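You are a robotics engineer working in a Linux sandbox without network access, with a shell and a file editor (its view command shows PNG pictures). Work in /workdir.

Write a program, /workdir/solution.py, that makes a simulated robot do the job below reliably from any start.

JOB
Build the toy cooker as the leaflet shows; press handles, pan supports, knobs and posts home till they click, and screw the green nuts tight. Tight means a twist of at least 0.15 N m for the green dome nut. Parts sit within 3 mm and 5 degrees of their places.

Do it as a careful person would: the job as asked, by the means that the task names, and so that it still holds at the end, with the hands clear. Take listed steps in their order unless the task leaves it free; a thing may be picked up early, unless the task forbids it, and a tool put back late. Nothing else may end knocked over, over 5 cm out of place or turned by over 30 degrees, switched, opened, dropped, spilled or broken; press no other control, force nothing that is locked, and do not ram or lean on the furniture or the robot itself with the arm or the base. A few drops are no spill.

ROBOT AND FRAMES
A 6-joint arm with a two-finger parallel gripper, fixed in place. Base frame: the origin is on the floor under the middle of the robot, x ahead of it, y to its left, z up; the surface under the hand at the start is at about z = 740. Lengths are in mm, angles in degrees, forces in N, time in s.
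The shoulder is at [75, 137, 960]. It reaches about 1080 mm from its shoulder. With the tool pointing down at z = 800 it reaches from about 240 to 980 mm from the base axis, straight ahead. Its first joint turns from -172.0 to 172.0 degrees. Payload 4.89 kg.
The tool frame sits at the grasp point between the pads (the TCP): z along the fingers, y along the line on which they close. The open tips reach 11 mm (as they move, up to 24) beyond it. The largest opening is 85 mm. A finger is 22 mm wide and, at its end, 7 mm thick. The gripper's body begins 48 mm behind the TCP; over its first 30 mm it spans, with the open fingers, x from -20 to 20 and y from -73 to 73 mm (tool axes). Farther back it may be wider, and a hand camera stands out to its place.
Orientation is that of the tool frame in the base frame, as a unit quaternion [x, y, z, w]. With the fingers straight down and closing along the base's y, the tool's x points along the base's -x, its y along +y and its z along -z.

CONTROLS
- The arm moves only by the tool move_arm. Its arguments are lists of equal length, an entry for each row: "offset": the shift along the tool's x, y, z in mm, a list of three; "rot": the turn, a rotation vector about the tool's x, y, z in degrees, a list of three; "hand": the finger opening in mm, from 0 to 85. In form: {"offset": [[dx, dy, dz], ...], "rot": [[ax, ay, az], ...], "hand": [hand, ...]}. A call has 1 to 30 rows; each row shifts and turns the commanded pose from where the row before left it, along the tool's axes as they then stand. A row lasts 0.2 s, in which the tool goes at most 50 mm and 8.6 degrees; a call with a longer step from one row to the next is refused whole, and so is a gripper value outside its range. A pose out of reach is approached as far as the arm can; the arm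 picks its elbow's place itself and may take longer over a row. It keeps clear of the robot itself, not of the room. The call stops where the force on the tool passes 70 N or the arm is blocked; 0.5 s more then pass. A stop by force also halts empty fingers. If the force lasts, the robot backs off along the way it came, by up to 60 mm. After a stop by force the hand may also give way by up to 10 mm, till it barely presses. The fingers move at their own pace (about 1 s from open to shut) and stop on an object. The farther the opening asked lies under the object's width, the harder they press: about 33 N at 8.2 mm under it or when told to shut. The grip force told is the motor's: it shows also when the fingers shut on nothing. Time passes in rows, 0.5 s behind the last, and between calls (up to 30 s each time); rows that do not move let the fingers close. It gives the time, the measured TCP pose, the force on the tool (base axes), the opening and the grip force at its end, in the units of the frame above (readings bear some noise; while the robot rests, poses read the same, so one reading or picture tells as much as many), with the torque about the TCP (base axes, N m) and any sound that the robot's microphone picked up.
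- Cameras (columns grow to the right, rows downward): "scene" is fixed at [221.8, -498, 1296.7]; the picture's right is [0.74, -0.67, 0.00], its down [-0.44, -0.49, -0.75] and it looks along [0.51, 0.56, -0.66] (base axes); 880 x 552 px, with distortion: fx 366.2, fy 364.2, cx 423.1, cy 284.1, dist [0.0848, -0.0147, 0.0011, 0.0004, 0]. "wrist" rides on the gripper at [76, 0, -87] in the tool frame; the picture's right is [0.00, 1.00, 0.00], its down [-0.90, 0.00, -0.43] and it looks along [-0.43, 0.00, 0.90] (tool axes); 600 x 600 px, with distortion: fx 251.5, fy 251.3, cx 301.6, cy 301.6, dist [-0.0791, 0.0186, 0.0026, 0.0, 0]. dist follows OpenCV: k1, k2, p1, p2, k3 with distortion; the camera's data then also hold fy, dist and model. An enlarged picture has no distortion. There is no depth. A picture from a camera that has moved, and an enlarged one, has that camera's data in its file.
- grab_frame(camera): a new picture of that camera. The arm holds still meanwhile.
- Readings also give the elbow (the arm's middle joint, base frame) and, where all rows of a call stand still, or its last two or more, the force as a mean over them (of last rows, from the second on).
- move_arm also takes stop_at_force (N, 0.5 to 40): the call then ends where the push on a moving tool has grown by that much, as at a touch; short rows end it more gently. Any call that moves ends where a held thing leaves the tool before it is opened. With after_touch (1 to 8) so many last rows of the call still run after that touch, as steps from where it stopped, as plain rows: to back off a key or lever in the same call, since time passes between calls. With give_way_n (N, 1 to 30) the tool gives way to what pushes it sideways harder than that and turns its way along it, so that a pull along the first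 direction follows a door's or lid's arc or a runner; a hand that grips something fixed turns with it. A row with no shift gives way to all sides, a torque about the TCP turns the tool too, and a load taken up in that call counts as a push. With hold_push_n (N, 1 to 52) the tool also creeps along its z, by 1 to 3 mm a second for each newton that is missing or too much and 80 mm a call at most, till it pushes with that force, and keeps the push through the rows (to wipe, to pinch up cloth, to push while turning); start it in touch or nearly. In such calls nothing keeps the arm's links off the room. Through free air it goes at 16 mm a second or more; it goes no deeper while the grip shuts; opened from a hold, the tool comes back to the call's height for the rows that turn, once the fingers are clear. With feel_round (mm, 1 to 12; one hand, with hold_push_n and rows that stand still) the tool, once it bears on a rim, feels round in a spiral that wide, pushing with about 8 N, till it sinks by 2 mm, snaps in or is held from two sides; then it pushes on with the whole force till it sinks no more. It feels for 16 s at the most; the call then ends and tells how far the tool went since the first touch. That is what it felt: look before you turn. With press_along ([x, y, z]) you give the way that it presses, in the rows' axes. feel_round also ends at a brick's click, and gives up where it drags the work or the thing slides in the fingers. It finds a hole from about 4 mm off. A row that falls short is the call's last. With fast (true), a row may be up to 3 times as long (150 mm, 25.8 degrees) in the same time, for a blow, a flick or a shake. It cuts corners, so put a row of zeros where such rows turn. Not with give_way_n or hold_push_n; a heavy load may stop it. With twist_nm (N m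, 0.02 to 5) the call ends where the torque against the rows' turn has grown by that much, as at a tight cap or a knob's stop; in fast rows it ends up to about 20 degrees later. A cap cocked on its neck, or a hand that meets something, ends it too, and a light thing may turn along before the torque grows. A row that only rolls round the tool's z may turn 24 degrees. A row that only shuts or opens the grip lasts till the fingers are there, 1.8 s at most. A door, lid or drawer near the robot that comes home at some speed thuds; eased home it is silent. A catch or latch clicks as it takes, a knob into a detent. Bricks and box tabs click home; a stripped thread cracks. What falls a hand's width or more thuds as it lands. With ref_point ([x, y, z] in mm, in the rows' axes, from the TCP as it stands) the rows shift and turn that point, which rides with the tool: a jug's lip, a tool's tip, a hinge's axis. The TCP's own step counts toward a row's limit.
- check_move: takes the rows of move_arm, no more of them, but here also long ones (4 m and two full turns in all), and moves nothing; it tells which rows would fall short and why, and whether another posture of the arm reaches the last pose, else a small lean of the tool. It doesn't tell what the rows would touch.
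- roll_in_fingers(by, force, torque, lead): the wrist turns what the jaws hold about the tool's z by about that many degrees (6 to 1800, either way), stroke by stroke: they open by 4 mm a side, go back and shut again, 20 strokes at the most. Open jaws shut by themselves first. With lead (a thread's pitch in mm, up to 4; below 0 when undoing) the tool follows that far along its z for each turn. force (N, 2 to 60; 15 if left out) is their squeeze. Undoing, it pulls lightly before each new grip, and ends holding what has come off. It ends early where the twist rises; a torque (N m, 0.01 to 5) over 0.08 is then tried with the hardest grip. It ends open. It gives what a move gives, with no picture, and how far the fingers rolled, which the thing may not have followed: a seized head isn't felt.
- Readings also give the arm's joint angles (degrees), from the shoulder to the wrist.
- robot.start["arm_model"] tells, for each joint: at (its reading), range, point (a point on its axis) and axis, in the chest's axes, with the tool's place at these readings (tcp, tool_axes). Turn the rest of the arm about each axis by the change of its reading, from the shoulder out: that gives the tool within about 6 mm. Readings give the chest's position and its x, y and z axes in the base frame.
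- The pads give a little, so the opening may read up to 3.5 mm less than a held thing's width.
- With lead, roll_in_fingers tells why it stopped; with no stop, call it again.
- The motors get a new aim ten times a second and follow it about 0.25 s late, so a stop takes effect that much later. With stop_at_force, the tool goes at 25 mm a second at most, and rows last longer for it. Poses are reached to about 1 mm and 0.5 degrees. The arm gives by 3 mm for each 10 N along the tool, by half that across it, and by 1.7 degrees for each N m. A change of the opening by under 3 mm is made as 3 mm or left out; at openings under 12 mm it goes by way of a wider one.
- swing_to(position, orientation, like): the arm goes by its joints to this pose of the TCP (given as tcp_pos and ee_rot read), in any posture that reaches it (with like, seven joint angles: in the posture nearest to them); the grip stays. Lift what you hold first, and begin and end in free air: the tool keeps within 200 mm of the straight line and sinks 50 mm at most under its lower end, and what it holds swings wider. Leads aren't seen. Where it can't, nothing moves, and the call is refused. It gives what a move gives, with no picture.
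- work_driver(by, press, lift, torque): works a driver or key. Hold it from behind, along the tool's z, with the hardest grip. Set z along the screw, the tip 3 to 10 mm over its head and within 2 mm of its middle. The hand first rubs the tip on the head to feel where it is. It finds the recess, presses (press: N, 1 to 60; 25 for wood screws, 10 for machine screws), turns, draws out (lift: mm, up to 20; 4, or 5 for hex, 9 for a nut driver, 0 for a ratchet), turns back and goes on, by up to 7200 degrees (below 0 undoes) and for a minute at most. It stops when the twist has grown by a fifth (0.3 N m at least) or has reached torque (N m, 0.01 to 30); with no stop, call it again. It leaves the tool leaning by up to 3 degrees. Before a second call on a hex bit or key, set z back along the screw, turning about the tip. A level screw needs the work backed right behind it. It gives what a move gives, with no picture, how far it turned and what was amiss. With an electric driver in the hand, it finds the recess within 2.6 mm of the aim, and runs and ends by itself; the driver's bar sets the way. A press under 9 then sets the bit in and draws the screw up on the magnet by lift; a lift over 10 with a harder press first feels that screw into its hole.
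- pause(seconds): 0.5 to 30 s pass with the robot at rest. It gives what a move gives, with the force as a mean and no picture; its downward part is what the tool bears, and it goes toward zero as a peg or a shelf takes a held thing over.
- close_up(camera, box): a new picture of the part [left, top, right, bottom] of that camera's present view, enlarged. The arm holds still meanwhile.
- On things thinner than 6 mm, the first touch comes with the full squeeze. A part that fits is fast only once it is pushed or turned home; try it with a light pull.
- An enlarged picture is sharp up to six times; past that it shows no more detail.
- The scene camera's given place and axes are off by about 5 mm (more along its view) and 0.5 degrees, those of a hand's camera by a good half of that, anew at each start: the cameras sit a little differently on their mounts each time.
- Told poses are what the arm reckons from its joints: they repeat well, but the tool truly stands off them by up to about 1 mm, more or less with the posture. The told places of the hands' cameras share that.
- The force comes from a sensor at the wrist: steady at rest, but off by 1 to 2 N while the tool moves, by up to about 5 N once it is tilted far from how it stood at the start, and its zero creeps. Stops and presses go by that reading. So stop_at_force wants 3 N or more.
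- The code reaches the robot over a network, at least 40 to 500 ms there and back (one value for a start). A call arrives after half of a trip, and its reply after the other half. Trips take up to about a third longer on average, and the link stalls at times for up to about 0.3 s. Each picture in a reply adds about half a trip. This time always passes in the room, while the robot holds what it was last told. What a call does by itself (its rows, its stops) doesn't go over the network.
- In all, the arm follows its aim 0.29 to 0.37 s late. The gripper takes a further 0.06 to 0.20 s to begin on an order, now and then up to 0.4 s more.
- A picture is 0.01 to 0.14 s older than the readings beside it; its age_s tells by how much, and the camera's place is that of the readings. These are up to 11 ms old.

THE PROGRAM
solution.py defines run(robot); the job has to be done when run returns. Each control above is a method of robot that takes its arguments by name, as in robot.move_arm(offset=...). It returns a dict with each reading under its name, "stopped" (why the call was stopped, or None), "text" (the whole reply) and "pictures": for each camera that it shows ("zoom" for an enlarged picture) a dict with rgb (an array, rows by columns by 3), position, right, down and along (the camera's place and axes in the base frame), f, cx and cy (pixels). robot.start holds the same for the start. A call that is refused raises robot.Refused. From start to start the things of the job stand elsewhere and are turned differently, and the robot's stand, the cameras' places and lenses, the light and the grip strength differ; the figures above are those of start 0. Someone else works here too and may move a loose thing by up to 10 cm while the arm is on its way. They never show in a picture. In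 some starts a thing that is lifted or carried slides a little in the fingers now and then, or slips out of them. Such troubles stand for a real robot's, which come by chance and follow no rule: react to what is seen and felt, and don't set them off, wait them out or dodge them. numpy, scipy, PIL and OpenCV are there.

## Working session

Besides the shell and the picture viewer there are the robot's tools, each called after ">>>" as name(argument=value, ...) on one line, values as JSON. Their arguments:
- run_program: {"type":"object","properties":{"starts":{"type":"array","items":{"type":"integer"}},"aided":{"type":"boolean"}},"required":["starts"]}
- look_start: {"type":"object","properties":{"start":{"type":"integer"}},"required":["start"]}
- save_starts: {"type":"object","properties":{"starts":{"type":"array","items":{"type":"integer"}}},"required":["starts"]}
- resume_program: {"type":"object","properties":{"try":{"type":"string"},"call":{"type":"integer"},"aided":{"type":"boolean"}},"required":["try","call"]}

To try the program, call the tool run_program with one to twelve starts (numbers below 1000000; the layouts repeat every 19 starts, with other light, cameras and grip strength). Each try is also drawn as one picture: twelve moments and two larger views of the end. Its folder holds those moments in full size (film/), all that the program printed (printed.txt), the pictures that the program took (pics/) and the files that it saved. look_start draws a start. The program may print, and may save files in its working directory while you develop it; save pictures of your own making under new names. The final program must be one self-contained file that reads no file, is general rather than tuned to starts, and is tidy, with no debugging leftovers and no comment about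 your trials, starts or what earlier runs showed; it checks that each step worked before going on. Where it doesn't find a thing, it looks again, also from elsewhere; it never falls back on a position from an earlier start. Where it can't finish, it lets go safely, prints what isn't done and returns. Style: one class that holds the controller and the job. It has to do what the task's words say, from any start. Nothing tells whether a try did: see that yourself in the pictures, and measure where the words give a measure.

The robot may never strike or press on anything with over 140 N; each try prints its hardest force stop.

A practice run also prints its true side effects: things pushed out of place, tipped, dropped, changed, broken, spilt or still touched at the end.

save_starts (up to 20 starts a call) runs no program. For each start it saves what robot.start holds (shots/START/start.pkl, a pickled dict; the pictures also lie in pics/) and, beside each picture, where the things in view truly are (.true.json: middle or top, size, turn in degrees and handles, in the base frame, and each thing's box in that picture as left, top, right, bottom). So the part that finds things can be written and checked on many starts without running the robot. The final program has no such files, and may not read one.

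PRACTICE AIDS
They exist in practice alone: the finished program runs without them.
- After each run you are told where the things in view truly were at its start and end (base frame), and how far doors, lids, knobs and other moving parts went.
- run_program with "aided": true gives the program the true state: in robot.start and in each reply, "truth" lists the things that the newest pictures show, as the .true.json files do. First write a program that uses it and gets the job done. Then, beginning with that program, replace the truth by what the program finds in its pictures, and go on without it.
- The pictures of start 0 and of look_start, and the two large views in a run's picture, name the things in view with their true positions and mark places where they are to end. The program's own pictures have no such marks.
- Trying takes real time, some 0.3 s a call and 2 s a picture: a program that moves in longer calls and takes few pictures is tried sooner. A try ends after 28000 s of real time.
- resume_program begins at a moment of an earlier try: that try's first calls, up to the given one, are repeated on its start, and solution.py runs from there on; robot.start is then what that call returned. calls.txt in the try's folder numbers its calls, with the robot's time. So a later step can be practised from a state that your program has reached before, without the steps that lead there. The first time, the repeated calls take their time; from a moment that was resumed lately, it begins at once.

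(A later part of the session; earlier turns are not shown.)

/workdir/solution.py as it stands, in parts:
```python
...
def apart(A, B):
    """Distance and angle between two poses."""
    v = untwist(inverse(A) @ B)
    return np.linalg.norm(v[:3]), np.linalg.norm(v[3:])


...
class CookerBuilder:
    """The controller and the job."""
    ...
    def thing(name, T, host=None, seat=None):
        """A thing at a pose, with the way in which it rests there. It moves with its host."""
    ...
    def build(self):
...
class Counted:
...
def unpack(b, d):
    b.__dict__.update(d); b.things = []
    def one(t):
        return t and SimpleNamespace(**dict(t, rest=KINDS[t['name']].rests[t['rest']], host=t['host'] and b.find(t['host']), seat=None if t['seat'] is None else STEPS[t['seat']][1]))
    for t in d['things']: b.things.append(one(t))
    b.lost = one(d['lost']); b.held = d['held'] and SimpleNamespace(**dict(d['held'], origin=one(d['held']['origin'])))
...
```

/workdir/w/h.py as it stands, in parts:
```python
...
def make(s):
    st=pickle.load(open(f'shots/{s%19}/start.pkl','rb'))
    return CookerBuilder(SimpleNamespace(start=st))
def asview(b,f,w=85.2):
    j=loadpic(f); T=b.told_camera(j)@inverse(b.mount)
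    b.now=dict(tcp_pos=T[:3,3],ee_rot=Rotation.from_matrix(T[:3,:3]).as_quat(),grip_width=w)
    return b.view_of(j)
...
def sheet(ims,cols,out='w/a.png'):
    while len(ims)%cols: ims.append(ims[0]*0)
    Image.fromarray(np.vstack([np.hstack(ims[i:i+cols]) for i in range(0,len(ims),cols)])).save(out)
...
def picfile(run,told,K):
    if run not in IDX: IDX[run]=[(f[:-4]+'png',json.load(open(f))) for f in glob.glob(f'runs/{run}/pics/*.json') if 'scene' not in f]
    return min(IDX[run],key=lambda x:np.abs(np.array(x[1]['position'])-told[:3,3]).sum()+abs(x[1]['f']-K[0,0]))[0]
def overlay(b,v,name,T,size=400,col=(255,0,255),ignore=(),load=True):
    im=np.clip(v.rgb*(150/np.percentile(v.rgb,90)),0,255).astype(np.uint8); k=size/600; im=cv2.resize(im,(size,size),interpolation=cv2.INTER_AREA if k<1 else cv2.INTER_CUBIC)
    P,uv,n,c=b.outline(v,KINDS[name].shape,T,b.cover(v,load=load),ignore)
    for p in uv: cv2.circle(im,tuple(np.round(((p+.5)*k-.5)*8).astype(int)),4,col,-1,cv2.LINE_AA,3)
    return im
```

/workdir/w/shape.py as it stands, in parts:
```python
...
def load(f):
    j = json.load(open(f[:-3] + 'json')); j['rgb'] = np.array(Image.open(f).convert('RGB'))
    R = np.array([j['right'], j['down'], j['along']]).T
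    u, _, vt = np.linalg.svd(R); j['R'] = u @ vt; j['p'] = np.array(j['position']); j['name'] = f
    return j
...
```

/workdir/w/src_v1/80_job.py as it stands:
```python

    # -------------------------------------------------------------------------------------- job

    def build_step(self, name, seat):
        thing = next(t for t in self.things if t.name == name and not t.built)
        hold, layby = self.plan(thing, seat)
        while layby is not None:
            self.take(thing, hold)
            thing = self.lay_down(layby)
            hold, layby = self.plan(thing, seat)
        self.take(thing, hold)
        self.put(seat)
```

```bash
cd /workdir; cat src/60_plan.py src/70_hands.py
```

```text
    # --------------------------------------------------------------------------------- planning

    def lookout(self, thing, T):
        """The pose back from a grip at which the finger tips are clear over the thing."""
        top = carry(thing.pose, self.part_cloud(thing.name))[:, 2].max()
        return T @ pose(z=-max(55, (top + 40 - T[2, 3]) / max(-T[2, 2], 0.4)))

    def room_along(self, poses, opening, ignore=()):
        room = np.inf
        for T in poses:
            if room > 0:
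                room = min(room, self.clearance(T, opening, ignore, close=True))
        return room

    def room_to_take(self, thing, hold, ignore=()):
        T = self.footing(thing) @ hold.approach
        room = self.room_along((T, self.lookout(thing, T), shifted(T, 30 * UP)), hold.ajar, [thing, *ignore])
        if room > 0 and hold.skew:
            own = self.gap(carry(T, self.hand_cloud(hold.ajar)), thing).min()
            room = room if own > 3 else min(room, own)
        return room

    def best_seat(self, name, seat, load, ajar):
        """Of the turns that give the same seat, the one with most room for the hand, which
        bears the part at the pose load; and that room."""
        what, body = KINDS[name], self.find("body")
        best, best_room, best_score = None, -np.inf, -np.inf
        for yaw in range(0, 360, what.turn or 15):
            place = seat @ pose(yaw=yaw)
            T = body.pose @ place @ inverse(load)
            room = self.room_along((T, shifted(T, (what.entry + 25) * UP), T @ pose(z=-28)), ajar)
            if room > 0:
                score = min(room, 15) - abs(self.joints_for(T)[5]) / 60
                if score > best_score:
                    best, best_room, best_score = place, room, score
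        return best, best_room

    def seat_grips(self, name, rest, seat, need, dearest):
        """The grips with which a part that rests so can be brought to its seat."""
        rooms, good = {}, []
        for hold in () if rest.tips else rest.holds:
            if hold.cost > dearest or hold.skew or (name == "nut" and hold.lean):
                continue
            key = (hold.width, hold.lean, hold.cost if KINDS[name].turn < 180 else id(hold))
            if key not in rooms:
                rooms[key] = self.best_seat(name, seat, inverse(hold.pose) @ rest.pose, hold.ajar)[1]
            if rooms[key] >= need:
                good.append(hold)
        return good

    def best_grip(self, thing, holds, need, ignore=()):
        """Of these grips, the plainest and roomiest that the thing's place allows, or None."""
        best, best_score = None, -np.inf
        for hold in sorted(holds, key=lambda h: h.cost):
            if 6 - hold.cost <= best_score:
                break
            room = self.room_to_take(thing, hold, ignore)
            if room >= need:
                roll = self.joints_for(self.footing(thing) @ hold.approach)[5]
                score = min(room, 24) / 4 - hold.cost - abs(roll) / 200
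                if score > best_score:
                    best, best_score = hold, score
        return best

    def layby(self, thing, hold, tip, serving):
        """A pose on the free table into which a grip can lay a thing, turned over if tip is set,
        and in which it can be taken in one of the grips that serving gives for its new rest."""
        load = inverse(hold.pose) @ thing.rest.pose
        turned = hold.pose @ pose(pitch=-90 * np.sign(hold.lean) * tip) @ load
        laid = self.thing(thing.name, turned)
        stance, holds = inverse(self.footing(laid)) @ turned, serving(laid.rest)
        x, y = np.meshgrid(np.arange(350, 900, 25.0), np.arange(-700, 700, 25.0))
        spots = np.c_[x.ravel(), y.ravel(), np.full(x.size, self.table_z + 5)]
        reach = np.linalg.norm((spots - self.shoulder)[:, :2], axis=1)
        spots = spots[self.on_table(spots, 70) & (reach > 420) & (reach < 830)]
        worth = self.distance(spots, [thing]) - np.linalg.norm(spots - thing.pose[:3, 3], axis=1) / 30
        yaws = yaw_of(self.footing(thing)) + hold.skew + np.array(sorted(range(-180, 180, 20), key=abs))
        for _ in range(16 if holds else 0):
            spot = spots[worth.argmax()]
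            worth[np.linalg.norm(spots - spot, axis=1) < 70] = -np.inf
            for yaw in yaws:
                T = pose(*spot[:2], self.table_z, yaw) @ stance
                cloud, tool = carry(T, self.part_cloud(thing.name)), T @ inverse(load)
                if (self.on_table(cloud, 30).all() and self.distance(cloud, [thing]).min() > 20
                        and self.room_along((tool, tool @ pose(z=-60), shifted(tool, 30 * UP)),
                                            hold.ajar, [thing]) > 10
                        and self.best_grip(self.thing(thing.name, T), holds, 12, [thing])):
                    return T
        return None

    def plan(self, thing, seat):
        """A grip for a part, and where to lay it down first if no grip serves both its place
        and its seat; None if there is no way."""
        standing = thing.name in ("post", "panel") and thing.rest is KINDS[thing.name].rests[0]
        for need, dearest in ((5.0, 5), (1.5, 25)):
            def serving(rest):
                return rest.tips or self.seat_grips(thing.name, rest, seat, need / 2, dearest)

            hold = self.best_grip(thing, serving(thing.rest), need)
            if hold and not thing.rest.tips:
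                return SimpleNamespace(thing=thing, hold=hold, layby=None)
            layby = self.layby(thing, hold, True, serving) if hold else None
            if layby is None and not standing:
                hold = self.best_grip(thing, thing.rest.holds, need)
                layby = self.layby(thing, hold, False, serving) if hold else None
            if layby is not None:
                return SimpleNamespace(thing=thing, hold=hold, layby=layby)
        return None

    # ---------------------------------------------------------------------------------- looking

    def look_at(self, thing):
        """Takes a thing's place anew from close by. If it is not there, it is given up for lost."""
        view = self.close_view(carry(thing.pose, self.part_cloud(thing.name)), 14)
        fit = self.fit([view], thing.name, thing.pose, [4, 4, 0, 0, 0, 5], (5, 2.5, 1.2, 0.8), [thing])
        self.debug("look", thing.name, untwist(inverse(self.footing(thing)) @ fit.pose @ inverse(thing.rest.pose)), "share %.2f" % fit.share)
        self.record("look", [view], thing.name, thing.pose, fit.pose)
        if fit.share > 0.35:
            thing.pose = fit.pose
        elif not thing.examined:
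            self.give_up(thing, "is not where it was")
        thing.examined = False

    def give_up(self, thing, why):
        self.things, self.lost = self.others(thing), thing
        raise Setback(f"the {thing.name} {why}")

    def look_at_load(self):
        """Takes anew how the load lies in the fingers: about as it was or, if it slid, far off."""
        held = self.held
        view = self.close_view(carry(self.tool() @ held.pose, self.part_cloud(held.name)), 10)
        tool = self.tool_in(view)
        pads = tool @ pose(z=finger_tip(held.hold.width) - 6)
        spread = [1.5, 1, 1, 3, 3, 3] if held.name == "spout" else [1.5, 1, 1, 0.7, 1.5, 1.5]
        fit = self.fit([view], held.name, tool @ held.pose, spread, (3, 1.5, 0.7), axes=pads)
        loose = self.fit([view], held.name, tool @ held.pose, np.maximum(spread, [6, 1, 6, 0, 10, 0]),
                         (9, 5, 2.5, 1.2, 0.7), axes=pads)
        self.debug("load", held.name, *[(untwist(inverse(pads) @ f.pose @ inverse(tool @ held.pose) @ pads), round(f.share, 2), f.worth) for f in (fit, loose)])
        if loose.share > fit.share + 0.25 and loose.worth > fit.worth:
            fit = loose
        self.record("load", [view], held.name, tool @ held.pose, fit.pose)
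        if fit.share > 0.25:
            held.pose = inverse(tool) @ fit.pose

    def look_at_body(self):
        """Takes the body's place anew, as the hand's camera sees it from here; tells how much of
        its outline is where it should be."""
        body, view = self.find("body"), self.wide_view()
        fit = self.fit([view], "body", body.pose, [2, 2, 1, 0, 0, 0.7], (3, 1.5, 0.8), [body])
        self.debug("body", untwist(inverse(body.pose) @ fit.pose), "share %.2f" % fit.share)
        self.record("body", [view], "body", body.pose, fit.pose)
        if fit.share > 0.25:
            self.shift(body, fit.pose)
        return fit.share

    def follow_body(self):
        """Finds the body again from higher up, with the load in hand."""
        body, start, views = self.find("body"), self.aim, []
        for yaw in (0, 70, -70):
            T = pose(*start[:3, 3], yaw=yaw) @ shifted(start, -start[:3, 3])
            T = self.raised(T, max(start[2, 3] + 40, body.pose[2, 3] + 150))
            if self.clearance(T, self.opening, load=True) > 10:
                self.travel(T)
                views.append(self.wide_view())
        if not self.locate(body, views or [self.wide_view()]):
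            raise Setback("the body is not in sight")

    def sits(self, thing):
        """Whether a picture shows a part in its seat."""
        view = self.close_view(carry(thing.pose, self.part_cloud(thing.name)), 10)
        fit = self.fit([view], thing.name, thing.pose, [0.7, 0.7, 2, 2, 2, 2], (3, 1.5, 0.8), [thing])
        aside, height, angle = self.slip(thing, fit.pose)
        self.debug("sits", thing.name, np.array([aside, height, angle]), "share %.2f" % fit.share)
        self.record("built", [view], thing.name, thing.pose, fit.pose)
        return fit.share > 0.25 and aside < 2.5 and abs(height) < 2.5 and angle < 4

    # --------------------------------------------------------------------------------- handling

    def take(self, thing, hold):
        """Picks a thing up and lifts it clear."""
        self.opening = hold.ajar
        self.travel(self.lookout(thing, self.footing(thing) @ hold.approach))
        self.look_at(thing)
        if self.room_to_take(thing, hold) < 0:
            raise Setback(f"no room for the fingers at the {thing.name}")
        T = self.footing(thing) @ hold.approach
        back = self.lookout(thing, T)
        self.move(back, still=1)
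        if self.move(T, stop_at_force=8):
            self.debug("stopped short", untwist(inverse(self.tool()) @ T))
            self.move(back)
            self.give_up(thing, "is in the fingers' way")
        self.trim(T, within=1.2)
        off = (inverse(self.tool()) @ T)[:3, 3] * [1, 0, 1]
        self.set_fingers(hold.width - 10)
        self.debug("grip", thing.name, "lean", hold.lean, "skew", hold.skew, "off", off, "width", self.now["grip_width"], "force", self.now["gripper_force"], self.now["wrist_force"])
        if not self.grips(hold) or self.now["grip_width"] > hold.width + 4:
            self.set_fingers(hold.ajar)
            self.move(back)
            self.give_up(thing, "did not come between the fingers as meant")
        self.things = self.others(thing)
        self.held = SimpleNamespace(name=thing.name, hold=hold, origin=thing,
                                    pose=pose(*off) @ inverse(hold.pose) @ thing.rest.pose)
        self.move(shifted(self.aim, 30 * UP), stop_at_force=25)

    def let_go(self, thing):
        """Opens the fingers on the load, which from now on is this thing."""
        held, self.held = self.held, None
        self.things.append(thing)
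        self.set_fingers(held.hold.ajar)
        self.aim = self.tool()

    def leave(self, thing):
        """Draws the open hand back from a thing, then up."""
        back = self.aim @ pose(z=-40)
        up = self.raised(back, max(back[2, 3], self.lookout(thing, self.aim)[2, 3]))
        self.send(self.line(self.aim, back, 15) + self.line(back, up, 25), still=3)

    def over(self, T, height):
        """The tool's pose that holds the load so high over the pose T."""
        return shifted(T, height * UP) @ inverse(self.held.pose)

    def height(self, T):
        return (self.tool() @ self.held.pose)[2, 3] - T[2, 3]

    def push(self, force, rows, **options):
        """Presses straight down."""
        down = -self.aim[2, :3]
        return self.send([], still=rows, hold_push_n=force, press_along=down.round(4).tolist(), **options)

    def lay_down(self, T, host=None):
        """Lays the load down at the pose T."""
        self.travel(self.over(T, 25))
        self.look_at_load()
        self.move(self.over(T, 18 if host else 12))
        if host:
            self.trim(self.over(T, 18))
        self.move(shifted(self.aim, -(self.height(T) + 4) * UP), step=2, stop_at_force=4)
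        self.debug("laid", self.height(T), self.now["stopped"], self.now["wrist_force"])
        thing = self.thing(self.held.name, T, host)
        self.let_go(thing)
        self.leave(thing)

    def hover(self, seat):
        """Brings the load over its seat and looks at both; gives the pose that it is to take."""
        held = self.held
        for tries in range(3):
            place, _ = self.best_seat(held.name, seat, held.pose, held.hold.ajar)
            if place is None:
                raise Setback(f"no room at the seat of the {held.name}")
            self.travel(self.over(self.find("body").pose @ place, KINDS[held.name].entry + 24))
            self.look_at_load()
            if self.look_at_body() > (0.25 if tries else 0.5):
                return self.find("body").pose @ place
            self.follow_body()
        raise Setback("the body is not where it was")

    def enter_small(self, T):
        """Lowers a small part into its seat, feeling round if it bears on the rim."""
        entry, inside = KINDS[self.held.name].entry, 7 if self.held.name == "nut" else 4.5
        self.move(self.over(T, entry + 4), step=10)
        self.trim(self.over(T, entry + 4))
        self.status("above", T)
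        self.move(shifted(self.aim, -(entry + 7) * UP), step=3, stop_at_force=4)
        self.status("down", T)
        if self.height(T) > inside:
            self.push(8, 5)
            self.status("pushed", T)
        if inside < self.height(T) < entry + 6:
            self.push(10, 3, feel_round=3.5)
            self.status("felt", T)
        return self.height(T) < inside

    def enter_long(self, T):
        """Lowers a long part into its seat. It would swing in the fingers if an end caught, so it
        is never pushed on, but lifted, looked at and tried a little to the side."""
        entry = KINDS[self.held.name].entry
        for nudge in NUDGES:
            above = shifted(T, T[:3, :2] @ nudge)
            self.move(self.over(above, entry + 3.5), step=10)
            self.trim(self.over(above, entry + 3.5), lever=130)
            self.status("above", T)
            torque = np.array(self.now["wrist_torque"])
            self.move(shifted(self.aim, -11 * UP), step=1.5, stop_at_force=3.5)
            self.status("down", T)
            if self.height(T) < entry - 5.5 and np.linalg.norm(self.now["wrist_torque"] - torque) < 0.3:
                self.move(shifted(self.aim, -(self.height(T) + 3) * UP), step=4, stop_at_force=6)
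                self.status("further", T)
                if self.height(T) < 4.5:
                    return True
            self.move(shifted(self.aim, (entry + 12 - self.height(T)) * UP), step=10)
            self.look_at_load()
        return False

    def put(self, seat):
        """Brings the load to its seat, sets it in and looks whether it sits."""
        name, what = self.held.name, KINDS[self.held.name]
        T = self.hover(seat)
        clicks = self.clicks
        if not (self.enter_long(T) if what.span > 200 else self.enter_small(T)):
            self.move(shifted(self.aim, (what.entry + 24 - self.height(T)) * UP), step=10)
            raise Setback(f"the {name} did not go into its seat")
        self.push(14 if what.clicks else 4 if name == "nut" else 8, 5)
        self.status("pressed", T)
        self.push(2, 4)
        thing = self.thing(name, T, self.find("body"), seat)
        self.let_go(thing)
        if name != "nut":
            self.leave(thing)
            thing.clicked = self.clicks > clicks
            if not self.sits(thing):
                self.give_up(thing, "does not sit as it should")
        return thing

    def press_home(self, thing):
        """Presses on a part's top with the shut fingers till it clicks."""
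        top = carry(thing.pose, KINDS[thing.name].corners)[:, 2].max()
        poses = [pose(*thing.pose[:2, 3], top + finger_tip(0), yaw_of(self.aim) + 180 + yaw) @ DOWN
                 for yaw in sorted(range(-180, 180, 30), key=abs)]
        T = max(poses, key=lambda T: min(self.clearance(T, 0, [thing], close=True), 10))
        self.set_fingers(0)
        self.travel(shifted(T, 14 * UP))
        self.move(shifted(T, -3 * UP), step=3, stop_at_force=6)
        clicks = self.clicks
        for force in (20, 35, 50):
            if self.clicks == clicks:
                self.push(force, 5)
                self.debug("top press", force, self.tool()[2, 3] - T[2, 3], self.now["wrist_force"], self.clicks - clicks)
        self.push(2, 4)
        height = self.tool()[2, 3] - T[2, 3]
        self.move(shifted(self.aim, 40 * UP))
        if self.clicks == clicks and abs(height) > 2:
            self.give_up(thing, "did not click home")

    def screw(self, nut):
        """Screws a nut down on its stud till it is tight."""
        body, hold = self.find("body"), grip(2 * DOME[0][0], 6.5, 0)
        self.opening = hold.ajar
        home = nut.examined and self.slip(nut, body.pose @ nut.seat)[1] < 2
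        if apart(self.aim, nut.pose)[0] > 45:
            place, _ = self.best_seat("nut", nut.seat, inverse(hold.pose), hold.ajar)
            if place is None:
                raise Setback("no room at the nut")
            self.travel(shifted(body.pose @ place @ hold.pose, 50 * UP))
            if self.look_at_body() < 0.25:
                raise Setback("the body is not where it was")
        nut.pose = body.pose @ nut.seat
        T = pose(*nut.pose[:3, 3], yaw_of(self.aim) + 180) @ hold.pose
        for _ in range(6):
            self.move(T, step=5 if self.aim[2, 3] > T[2, 3] + 10 else 40)
            self.trim(T, within=0.7)
            self.call("roll_in_fingers", by=1800, force=20, torque=0.25, lead=1.0)
            self.aim = self.tool()
            self.debug("rolled", {k: v for k, v in self.now.items() if k in ("stopped", "tcp_pos", "grip_width")}, self.now["text"].split("fingers rolled")[-1][:22].split())
            if self.now["stopped"]:
                break
        tight = "torque asked" in (self.now["stopped"] or "")
        self.leave(nut)
        if not (tight and (home or self.sits(nut))):
            self.give_up(nut, "is not screwed home")
```

```bash
cd /workdir; cat src/80_job.py src/dev_tail.py src/dev_run.py w/build.sh w/ed.py w/h.py w/rep.py; cat w/t_old.py w/t_old2.py; cat w/rec.py w/resume.py
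```

```text
    # -------------------------------------------------------------------------------------- job

    def fetch(self, name, seat):
        """Gets a part into the hand, in a grip that serves for its seat."""
        for _ in range(5):
            loose = [t for t in self.things[::-1] if t.name == name and t.seat is None]
            if not loose:
                raise Setback(f"the {name} is not in sight")
            plan = next(filter(None, (self.plan(thing, seat) for thing in loose)), None)
            if plan is None:
                break
            self.take(plan.thing, plan.hold)
            if plan.layby is None:
                return
            self.lay_down(plan.layby)
        raise Setback(f"no way to take the {name} to its seat")

    def do_step(self, name, seat):
        """Gets a part fast in its seat, from wherever things stand."""
        if not self.surveyed:
            self.survey()
        if self.unsure and not self.held:
            self.take_stock()
        thing = next((t for t in self.things if t.seat is seat), None)
        if thing is None:
            if not self.held:
                self.fetch(name, seat)
            thing = self.put(seat)
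        if name == "nut":
            self.screw(thing)
        elif KINDS[name].clicks and not thing.clicked:
            self.press_home(thing)

    def recover(self, keep):
        """Gets the hand free after a setback. A load is kept, or put back where it was taken."""
        self.aim, self.unsure = self.tool(), True
        if self.held and not keep:
            self.lay_down(self.held.origin.pose, self.held.origin.host)
        if not self.held:
            self.set_fingers(max(self.opening, 24))
            self.move(self.raised(self.aim, max(self.aim[2, 3], self.table_z + 200)), step=20)

    def persist(self, name, seat, tries=8):
        """Keeps at a step through setbacks; tells whether it got done."""
        for left in reversed(range(tries)):
            try:
                self.do_step(name, seat)
                return True
            except (Setback, self.robot.Refused) as trouble:
                print(f"Setback at the {name}: {trouble}")
                self.debug("SETBACK", trouble)
                self.checkpoint()
            with contextlib.suppress(Setback, self.robot.Refused):
                self.recover(keep=left and (left % 2 or name in ("post", "panel")))
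        return False

    def withdraw(self):
        """Sets down whatever is still in the hand, and takes the hand clear."""
        with contextlib.suppress(Setback, self.robot.Refused):
            if self.held:
                self.move(shifted(self.aim, (self.table_z - self.aim[2, 3]) * UP), stop_at_force=4)
                thing = self.thing(self.held.name, self.tool() @ self.held.pose)
                self.let_go(thing)
                self.leave(thing)
            self.travel(pose(540, -30, self.table_z + 330) @ DOWN)

    def build(self):
        for step, (name, seat) in enumerate(STEPS):
            self.debug("=====", step, name)
            if not self.persist(name, seat):
                print("Not done:", ", ".join(part for part, _ in STEPS[step:]))
                break
            self.checkpoint()
        self.withdraw()


import pickle, time, base64, zlib
np.set_printoptions(precision=2, suppress=True, linewidth=200)
LOG = open('log.txt', 'w')
def _debug(self, *a):
    print('[%d %.0f]' % (self.robot.n, self.now.get('time', 0)), *a, file=LOG, flush=True)
class Counted:
    def __init__(s, robot, n=0):
        s._r = robot; s.n = n; s.start = robot.start; s.Refused = robot.Refused; s.truth = {}
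        s.note(robot.start)
    def note(s, r):
        for t in r.get('truth', []) or []: s.truth[(t['name'], tuple(t['centre']))] = t
    def __getattr__(s, name):
        f = getattr(s._r, name)
        def g(**k):
            s.n += 1
            r = f(**k); s.note(r)
            print('--', s.n, name, {a: (b if a not in ('offset', 'rot', 'hand') else (len(b) if a != 'hand' else b[-1]) if a != 'offset' else np.sum(b, 0).round(1).tolist()) for a, b in k.items()}, '\n', r['text'], file=TXT, flush=True)
            return r
        return g
TXT = open('replies.txt', 'w')
CookerBuilder.debug = _debug
def _status(self, word, T):
    self.debug(word, "off", untwist(inverse(T) @ self.tool() @ self.held.pose), "F", self.now["wrist_force"], "M", self.now["wrist_torque"],
               "w", self.now["grip_width"], "clicks", self.clicks, (self.now["stopped"] or "")[:30])
CookerBuilder.status = _status
def pack(b):
    def one(t):
        return t and dict(name=t.name, pose=t.pose, rest=[r is t.rest for r in KINDS[t.name].rests].index(True), host=t.host and t.host.name,
                    seat=None if t.seat is None else [s is t.seat for _, s in STEPS].index(True), clicked=t.clicked, examined=t.examined)
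    d = {k: v for k, v in b.__dict__.items() if k not in ('robot', 'now', 'clouds', 'lens', 'things', 'lost', 'held', 'mounts')}
    d.update(things=[one(t) for t in b.things], lost=one(b.lost), mounts=[b.mount] * 20,
             held=b.held and dict(b.held.__dict__, origin=one(b.held.origin)))
    return d
def unpack(b, d):
    b.__dict__.update(d); b.things = []
    def one(t):
        return t and SimpleNamespace(**dict(t, rest=KINDS[t['name']].rests[t['rest']], host=t['host'] and b.find(t['host']), seat=None if t['seat'] is None else STEPS[t['seat']][1]))
    for t in d['things']: b.things.append(one(t))
    b.lost = one(d['lost']); b.held = d['held'] and SimpleNamespace(**dict(d['held'], origin=one(d['held']['origin'])))
def checkpoint(b):
    pickle.dump(pack(b), open('state_%d.pkl' % b.robot.n, 'wb'))
CookerBuilder.checkpoint = checkpoint
REC = open('rec.pkl', 'wb')
def _record(self, tag, views, name, before, after):
    pickle.dump(dict(tag=tag, call=self.robot.n, name=name, before=before, after=after, state=pack(self),
                     views=[dict(told=v.told, K=v.K, opening=v.opening) for v in views]), REC); REC.flush()
CookerBuilder.record = _record
def run(robot):
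    b = CookerBuilder(Counted(robot))
    b.build()
    print('end at', b.now['time'], 'cpu', round(time.process_time()))
#!/bin/bash
cd /workdir; cat src/[1-8]0_*.py src/dev_tail.py "$@" > solution.py; python3 -m py_compile solution.py && wc -l solution.py
import os; os.chdir('/workdir')
def sub(p,a,b):
    p=[f'src/{f}' for f in sorted(os.listdir('src')) if f.startswith(str(p))][0]
    s=open(p).read(); assert s.count(a)==1,(p,a,s.count(a)); open(p,'w').write(s.replace(a,b))
def func(p,name,new):
    """replaces a method"""
    import re
    p=[f'src/{f}' for f in sorted(os.listdir('src')) if f.startswith(str(p))][0]
    s=open(p).read(); m=re.search(r'^(    @staticmethod\n)?    def %s\(.*?(?=^    (def |@|# --)|\Z)'%name,s,re.S|re.M); assert m,name
    end=m.end()==len(s)
    open(p,'w').write(s[:m.start()]+(new.strip('\n')+('\n' if end else '\n\n') if new else '')+s[m.end():])
import sys,glob,json,pickle,time
from PIL import Image
for f in ('10_head','20_shapes'): exec(compile(open(f'src/{f}.py').read(),f,'exec'))
_src=''.join(open(f).read() for f in sorted(glob.glob('src/[3-8]0_*.py'))); open('/tmp/cls.py','w').write(_src); exec(compile(_src,'/tmp/cls.py','exec'))
_t=open('src/dev_tail.py').read(); exec(_t[_t.index('def pack'):_t.index('def checkpoint')])
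np.set_printoptions(precision=2, suppress=True, linewidth=170)
def loadpic(f):
    j=json.load(open(f[:-3]+'json')); j['rgb']=np.array(Image.open(f).convert('RGB')); return j
def make(s):
    st=pickle.load(open(f'shots/{s%19}/start.pkl','rb'))
    return CookerBuilder(SimpleNamespace(start=st))
def asview(b,f,w=85.2):
    j=loadpic(f); T=b.told_camera(j)@inverse(b.mount)
    b.now=dict(tcp_pos=T[:3,3],ee_rot=Rotation.from_matrix(T[:3,:3]).as_quat(),grip_width=w)
    return b.view_of(j)
CookerBuilder.debug=lambda s,*a: print(*a)
CookerBuilder.record=lambda s,*a: None
NM={'toy cooker body':'body','toy sink':'sink','toy spout':'spout','toy hob ring':'ring','tiled back panel':'panel','blue top rail':'rail','red tap handle':'red handle','blue tap handle':'blue handle','toy pan support':'support','toy cooker knob':'knob','grooved post':'post','green dome nut':'nut'}
def draw(b,v,things=None):
    im=np.clip(v.rgb,0,255).astype(np.uint8).copy()
    for t in (things or b.things):
        for s in KINDS[t.name].shape:
            c=carry(t.pose,s.corners)
            if (carry(inverse(b.camera(v)),c)[:,2]<5).any(): continue
            h=cv2.convexHull(np.round(b.project(v,c)*8).astype(np.int32)); cv2.polylines(im,[h],True,(255,0,255),1,cv2.LINE_AA,3)
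    return im
def old_state(b,d):
    """loads a state of the first source version"""
    b.__dict__.update({k:v for k,v in d.items() if k not in('things','held')}); b.things=[]; b.held=None
    for t in d['things']:
        x=b.thing(t.name,t.pose); b.things.append(x)
        if getattr(t,'built',False):
            x.host=b.find('body'); x.seat=min((s for n,s in STEPS if n==t.name),key=lambda s:apart(x.host.pose@s,t.pose)[0])
    for x in b.things:
        if x.name in('post','panel') and x.seat is None: x.host=b.find('block')
def sheet(ims,cols,out='w/a.png'):
    while len(ims)%cols: ims.append(ims[0]*0)
    Image.fromarray(np.vstack([np.hstack(ims[i:i+cols]) for i in range(0,len(ims),cols)])).save(out)
IDX={}
def picfile(run,told,K):
    if run not in IDX: IDX[run]=[(f[:-4]+'png',json.load(open(f))) for f in glob.glob(f'runs/{run}/pics/*.json') if 'scene' not in f]
    return min(IDX[run],key=lambda x:np.abs(np.array(x[1]['position'])-told[:3,3]).sum()+abs(x[1]['f']-K[0,0]))[0]
def overlay(b,v,name,T,size=400,col=(255,0,255),ignore=(),load=True):
    im=np.clip(v.rgb*(150/np.percentile(v.rgb,90)),0,255).astype(np.uint8); k=size/600; im=cv2.resize(im,(size,size),interpolation=cv2.INTER_AREA if k<1 else cv2.INTER_CUBIC)
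    P,uv,n,c=b.outline(v,KINDS[name].shape,T,b.cover(v,load=load),ignore)
    for p in uv: cv2.circle(im,tuple(np.round(((p+.5)*k-.5)*8).astype(int)),4,col,-1,cv2.LINE_AA,3)
    return im
import sys,re
t=open(f'runs/{sys.argv[1]}/replies.txt').read().split('\n-- ')
for a in sys.argv[2:]:
    lo,_,hi=a.partition('-')
    for b in t:
        n=int(b.lstrip('- ').split()[0])
        if int(lo)<=n<=int(hi or lo):
            print(' | '.join(l.strip() for l in b.split('\n') if not re.match(r'\s*(chest|elbow|joint|ee_rot|mean force)',l)))
exec(open('w/h.py').read())
import collections,re
R=collections.defaultdict(list)
for run in sys.argv[1:]:
    b=make(0); states=sorted(int(re.findall(r'_(\d+).pkl',f)[0]) for f in glob.glob(f'runs/{run}/state_*.pkl')); held=None
    for r in pickle.load(open(f'runs/{run}/rec.pkl','rb')):
        if r['tag']=='trouble': continue
        old_state(b,pickle.load(open(f'runs/{run}/state_{max(n for n in states if n<r["call"])}.pkl','rb')))
        b.mounts=[r['mount']]*20; name=r['name']
        if r['tag']=='body': b.held=held; b.things=b.others(min((t for t in b.things if t.name==held.name and t.seat is None),key=lambda t:apart(t.pose,last)[0],default=None)); b.shift(b.find('body'),r['before'])
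        v=asview(b,picfile(run,r['told'],r['K']),r['opening']); b.close_view=lambda *a: v; b.wide_view=lambda: v
        msg=[]; b.debug=lambda *a: msg.append(a)
        if r['tag']=='look':
            t=min((t for t in b.things if t.name==name and t.seat is None),key=lambda t:apart(t.pose,r['before'])[0],default=None); b.things=b.others(t); t=b.thing(name,r['before']); b.things.append(t); last=r['before']
            try: b.look_at(t)
            except Setback: pass
            R['look',name].append(msg[0][-1][-4:])
        if r['tag']=='load':
            b.held=held=SimpleNamespace(name=name,pose=inverse(b.tool_in(v))@r['before'],hold=SimpleNamespace(width=r['opening'])); v.load=held
            b.look_at_load(); (d,s,w),(d2,s2,w2)=msg[0][2:]; R['load',name].append(f'{s:.2f}'+(f'!{s2:.2f}{d2[[0,2,4]].round(1)}' if s2>s+.25 and w2>w else '')+(f'{d[[0,2,4]].round(1)}' if abs(d[[0,2,4]]).max()>1.2 else ''))
        if r['tag']=='body': R['body',held.name].append(f'{b.look_at_body():.2f}')
        if r['tag']=='built':
            t=b.thing(name,r['before']); b.things.append(t); b.sits(t); R['sits',name].append(msg[0][-1][-4:]+(str(msg[0][2].round(1)) if msg[0][2].max()>1.5 or msg[0][2].min()<-1.5 else ''))
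for k in sorted(R): print(*k,':',*R[k])
# overlays of new fits on old records: tag name runs...
exec(open('w/h.py').read())
import re
tag,want,size,cols=sys.argv[1],sys.argv[2].split(','),int(sys.argv[3]),int(sys.argv[4]); ims=[]; maxshare=float(sys.argv[5])
for run in sys.argv[6:]:
    b=make(0); states=sorted(int(re.findall(r'_(\d+).pkl',f)[0]) for f in glob.glob(f'runs/{run}/state_*.pkl')); held=None
    for r in pickle.load(open(f'runs/{run}/rec.pkl','rb')):
        if r['tag']=='trouble': continue
        name=r['name']
        if r['tag']=='load': held=SimpleNamespace(name=name,pose=inverse(r['told']@inverse(r['mount']))@r['before'],hold=SimpleNamespace(width=r['opening']))
        if r['tag']!=tag or not(name in want or want==['all']): continue
        old_state(b,pickle.load(open(f'runs/{run}/state_{max(n for n in states if n<r["call"])}.pkl','rb')))
        b.mounts=[r['mount']]*20; b.held=held if tag in('load','body') else None
        if tag=='body': b.shift(b.find('body'),r['before'])
        v=asview(b,picfile(run,r['told'],r['K']),r['opening']); b.close_view=lambda *a: v; b.wide_view=lambda: v
        msg=[]; b.debug=lambda *a: msg.append(a); res=[]; b.record=lambda *a: res.append(a[-1]); t=None
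        if tag=='look':
            b.things=b.others(min((t for t in b.things if t.name==name and t.seat is None),key=lambda t:apart(t.pose,r['before'])[0],default=None)); t=b.thing(name,r['before']); t.examined=True; b.look_at(t)
        if tag=='load': b.look_at_load(); sh=msg[0][2][1]
        if tag=='body': b.look_at_body(); t=b.find('body')
        if tag=='built': t=b.thing(name,r['before']); b.sits(t)
        if tag!='load': sh=float(msg[0][-1][-4:])
        if sh>maxshare: continue
        im=overlay(b,v,name,res[0],size,ignore=[t],load=tag!='load'); cv2.putText(im,f"{run[4:]} {r['call']} {sh:.2f}",(4,16),0,.5,(0,255,255),1); ims.append(im)
print(len(ims)); sheet(ims[:cols*(1500//size)],cols)
# python3 w/rec.py RUN tags names [cols size] : overlays of the recorded fits
exec(open('w/h.py').read())
IDX={}
def recview(b,run,r):
    if run not in IDX: IDX[run]=[(f[:-4]+'png',json.load(open(f))) for f in glob.glob(f'runs/{run}/pics/*.json') if 'scene' not in f]
    f=min(IDX[run],key=lambda x:np.abs(np.array(x[1]['position'])-r['told'][:3,3]).sum()+abs(x[1]['f']-r['K'][0,0]))[0]
    b.table_colour=r['colour']; b.mount_error=r['mount_error']; b.table_z=r['table_z']
    b.mount=r['mount']; b.mounts=[r['mount']]
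    v=asview(b,f,r['opening']); b.mount=r['mount']; return v
def overlay(b,v,name,T,size=400,col=(255,0,255),shape=None):
    im=np.clip(v.rgb*(150/np.percentile(v.rgb,90)),0,255).astype(np.uint8); k=size/600; im=cv2.resize(im,(size,size),interpolation=cv2.INTER_AREA if k<1 else cv2.INTER_CUBIC)
    cov=b.cover(v,())
    try: P,uv,n,c=b.outline(v,shape or KINDS[name].shape,T,cov)
    except ValueError: uv=[]
    for p in uv: cv2.circle(im,tuple(np.round(((p+.5)*k-.5)*8).astype(int)),4,col,-1,cv2.LINE_AA,3)
    return im
def sheet(ims,cols,out='w/a.png'):
    while len(ims)%cols: ims.append(ims[0]*0)
    Image.fromarray(np.vstack([np.hstack(ims[i:i+cols]) for i in range(0,len(ims),cols)])).save(out)
if __name__=='__main__':
    b=make(0); ims=[]; size=int(sys.argv[5]) if len(sys.argv)>5 else 400
    for run in sys.argv[1].split(','):
      for r in pickle.load(open(f'runs/{run}/rec.pkl','rb')):
        if (sys.argv[2]=='all' or r['tag'] in sys.argv[2].split(',')) and (sys.argv[3]=='all' or r['name'].split()[-1] in sys.argv[3].split(',') or str(r['call']) in sys.argv[3].split(',')):
            im=overlay(b,recview(b,run,r),r['name'],r['after'],size)
            cv2.putText(im,f"{run[4:]} {r['call']} {r['tag']}",(4,16),0,.5,(0,255,255),1); ims.append(im)
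    sheet(ims[:24],int(sys.argv[4]) if len(sys.argv)>4 else 4)
# python3 w/resume.py RUN N runner.py : builds solution.py that resumes with the state saved at call N
import sys,pickle,base64,zlib,subprocess
run,n,runner=sys.argv[1:4]
raw=open(f'runs/{run}/state_{n}.pkl','rb').read()
st=pickle.load(open('shots/0/start.pkl','rb'))
import json
lens=json.load(open(f'runs/{run}/pics/000_wrist.json')) if __import__('os').path.exists(f'runs/{run}/pics/000_wrist.json') else st['pictures']['wrist']
lens={k:lens[k] for k in ('f','cx','cy','dist')}
open('w/_res.py','w').write(f'''
def restore(robot):
    b = CookerBuilder.__new__(CookerBuilder)
    b.__dict__.update(pickle.loads(zlib.decompress(base64.b64decode({base64.b64encode(zlib.compress(raw))!r}))))
    b.robot = Counted(robot, {n}); b.now = robot.start; b.clouds = {{}}
    b.lens = dict({lens!r}, rgb=np.zeros((600, 600, 3)))
    return b
''')
subprocess.run(['w/build.sh','w/_res.py',runner])
```

```bash
cd /workdir; cat > src/dev_soft.py <<'E'
_sits = CookerBuilder.sits
def sits(self, thing):
    ok = _sits(self, thing)
    if not ok: self.debug("WOULD FAIL sits", thing.name)
    return True
CookerBuilder.sits = sits
E
w/build.sh src/dev_soft.py src/dev_run.py
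cat > w/rec.py <<'E'
# python3 w/rec.py RUNS tags names|calls [cols size] : overlays of the recorded fits
exec(open('w/h.py').read())
def records(run):
    f=open(f'runs/{run}/rec.pkl','rb')
    while True:
        try: yield pickle.load(f)
        except EOFError: return
def restore(b,run,r):
    unpack(b,r['state']); m=b.mount; vs=[]
    for v in r['views']:
        b.mounts=[m]*20; b.mount=m
        vs.append(asview(b,picfile(run,v['told'],v['K']),v['opening']))
    b.mount=m
    return vs
def own(b,r):
    return [t for t in b.things if t.name==r['name'] and apart(t.pose,r['before'])[0]<9]
if __name__=='__main__':
    b=make(0); ims=[]; size=int(sys.argv[5]) if len(sys.argv)>5 else 400
    for run in sys.argv[1].split(','):
      for r in records(run):
        if (sys.argv[2]=='all' or r['tag'] in sys.argv[2].split(',')) and (sys.argv[3]=='all' or r['name'].split()[-1] in sys.argv[3].split(',') or str(r['call']) in sys.argv[3].split(',')):
          for v in restore(b,run,r):
            im=overlay(b,v,r['name'],r['after'],size,ignore=own(b,r),load=r['tag']!='load')
            cv2.putText(im,f"{run[4:]} {r['call']} {r['tag']}",(4,16),0,.5,(0,255,255),1); ims.append(im)
    print(len(ims)); cols=int(sys.argv[4]) if len(sys.argv)>4 else 4
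    sheet(ims[:cols*(1500//size)],cols)
E
cat > w/resume.py <<'E'
# python3 w/resume.py RUN N runner.py... : builds solution.py that resumes with the state saved at call N
import sys,pickle,base64,zlib,subprocess,json,glob
run,n=sys.argv[1:3]
raw=open(f'runs/{run}/state_{n}.pkl','rb').read()
lens=json.load(open(sorted(glob.glob(f'runs/{run}/pics/*_wrist.json'))[0]))
lens={k:lens[k] for k in ('f','cx','cy','dist')}
open('w/_res.py','w').write(f'''
def restore(robot):
    b = CookerBuilder.__new__(CookerBuilder)
    unpack(b, pickle.loads(zlib.decompress(base64.b64decode({base64.b64encode(zlib.compress(raw))!r}))))
    b.robot = Counted(robot, {n}); b.now = robot.start; b.clouds = {{}}
    b.lens = dict({lens!r}, rgb=np.zeros((600, 600, 3)))
    return b
''')
subprocess.run(['w/build.sh','w/_res.py',*sys.argv[3:]])
E
```

```text
1719 solution.py
```

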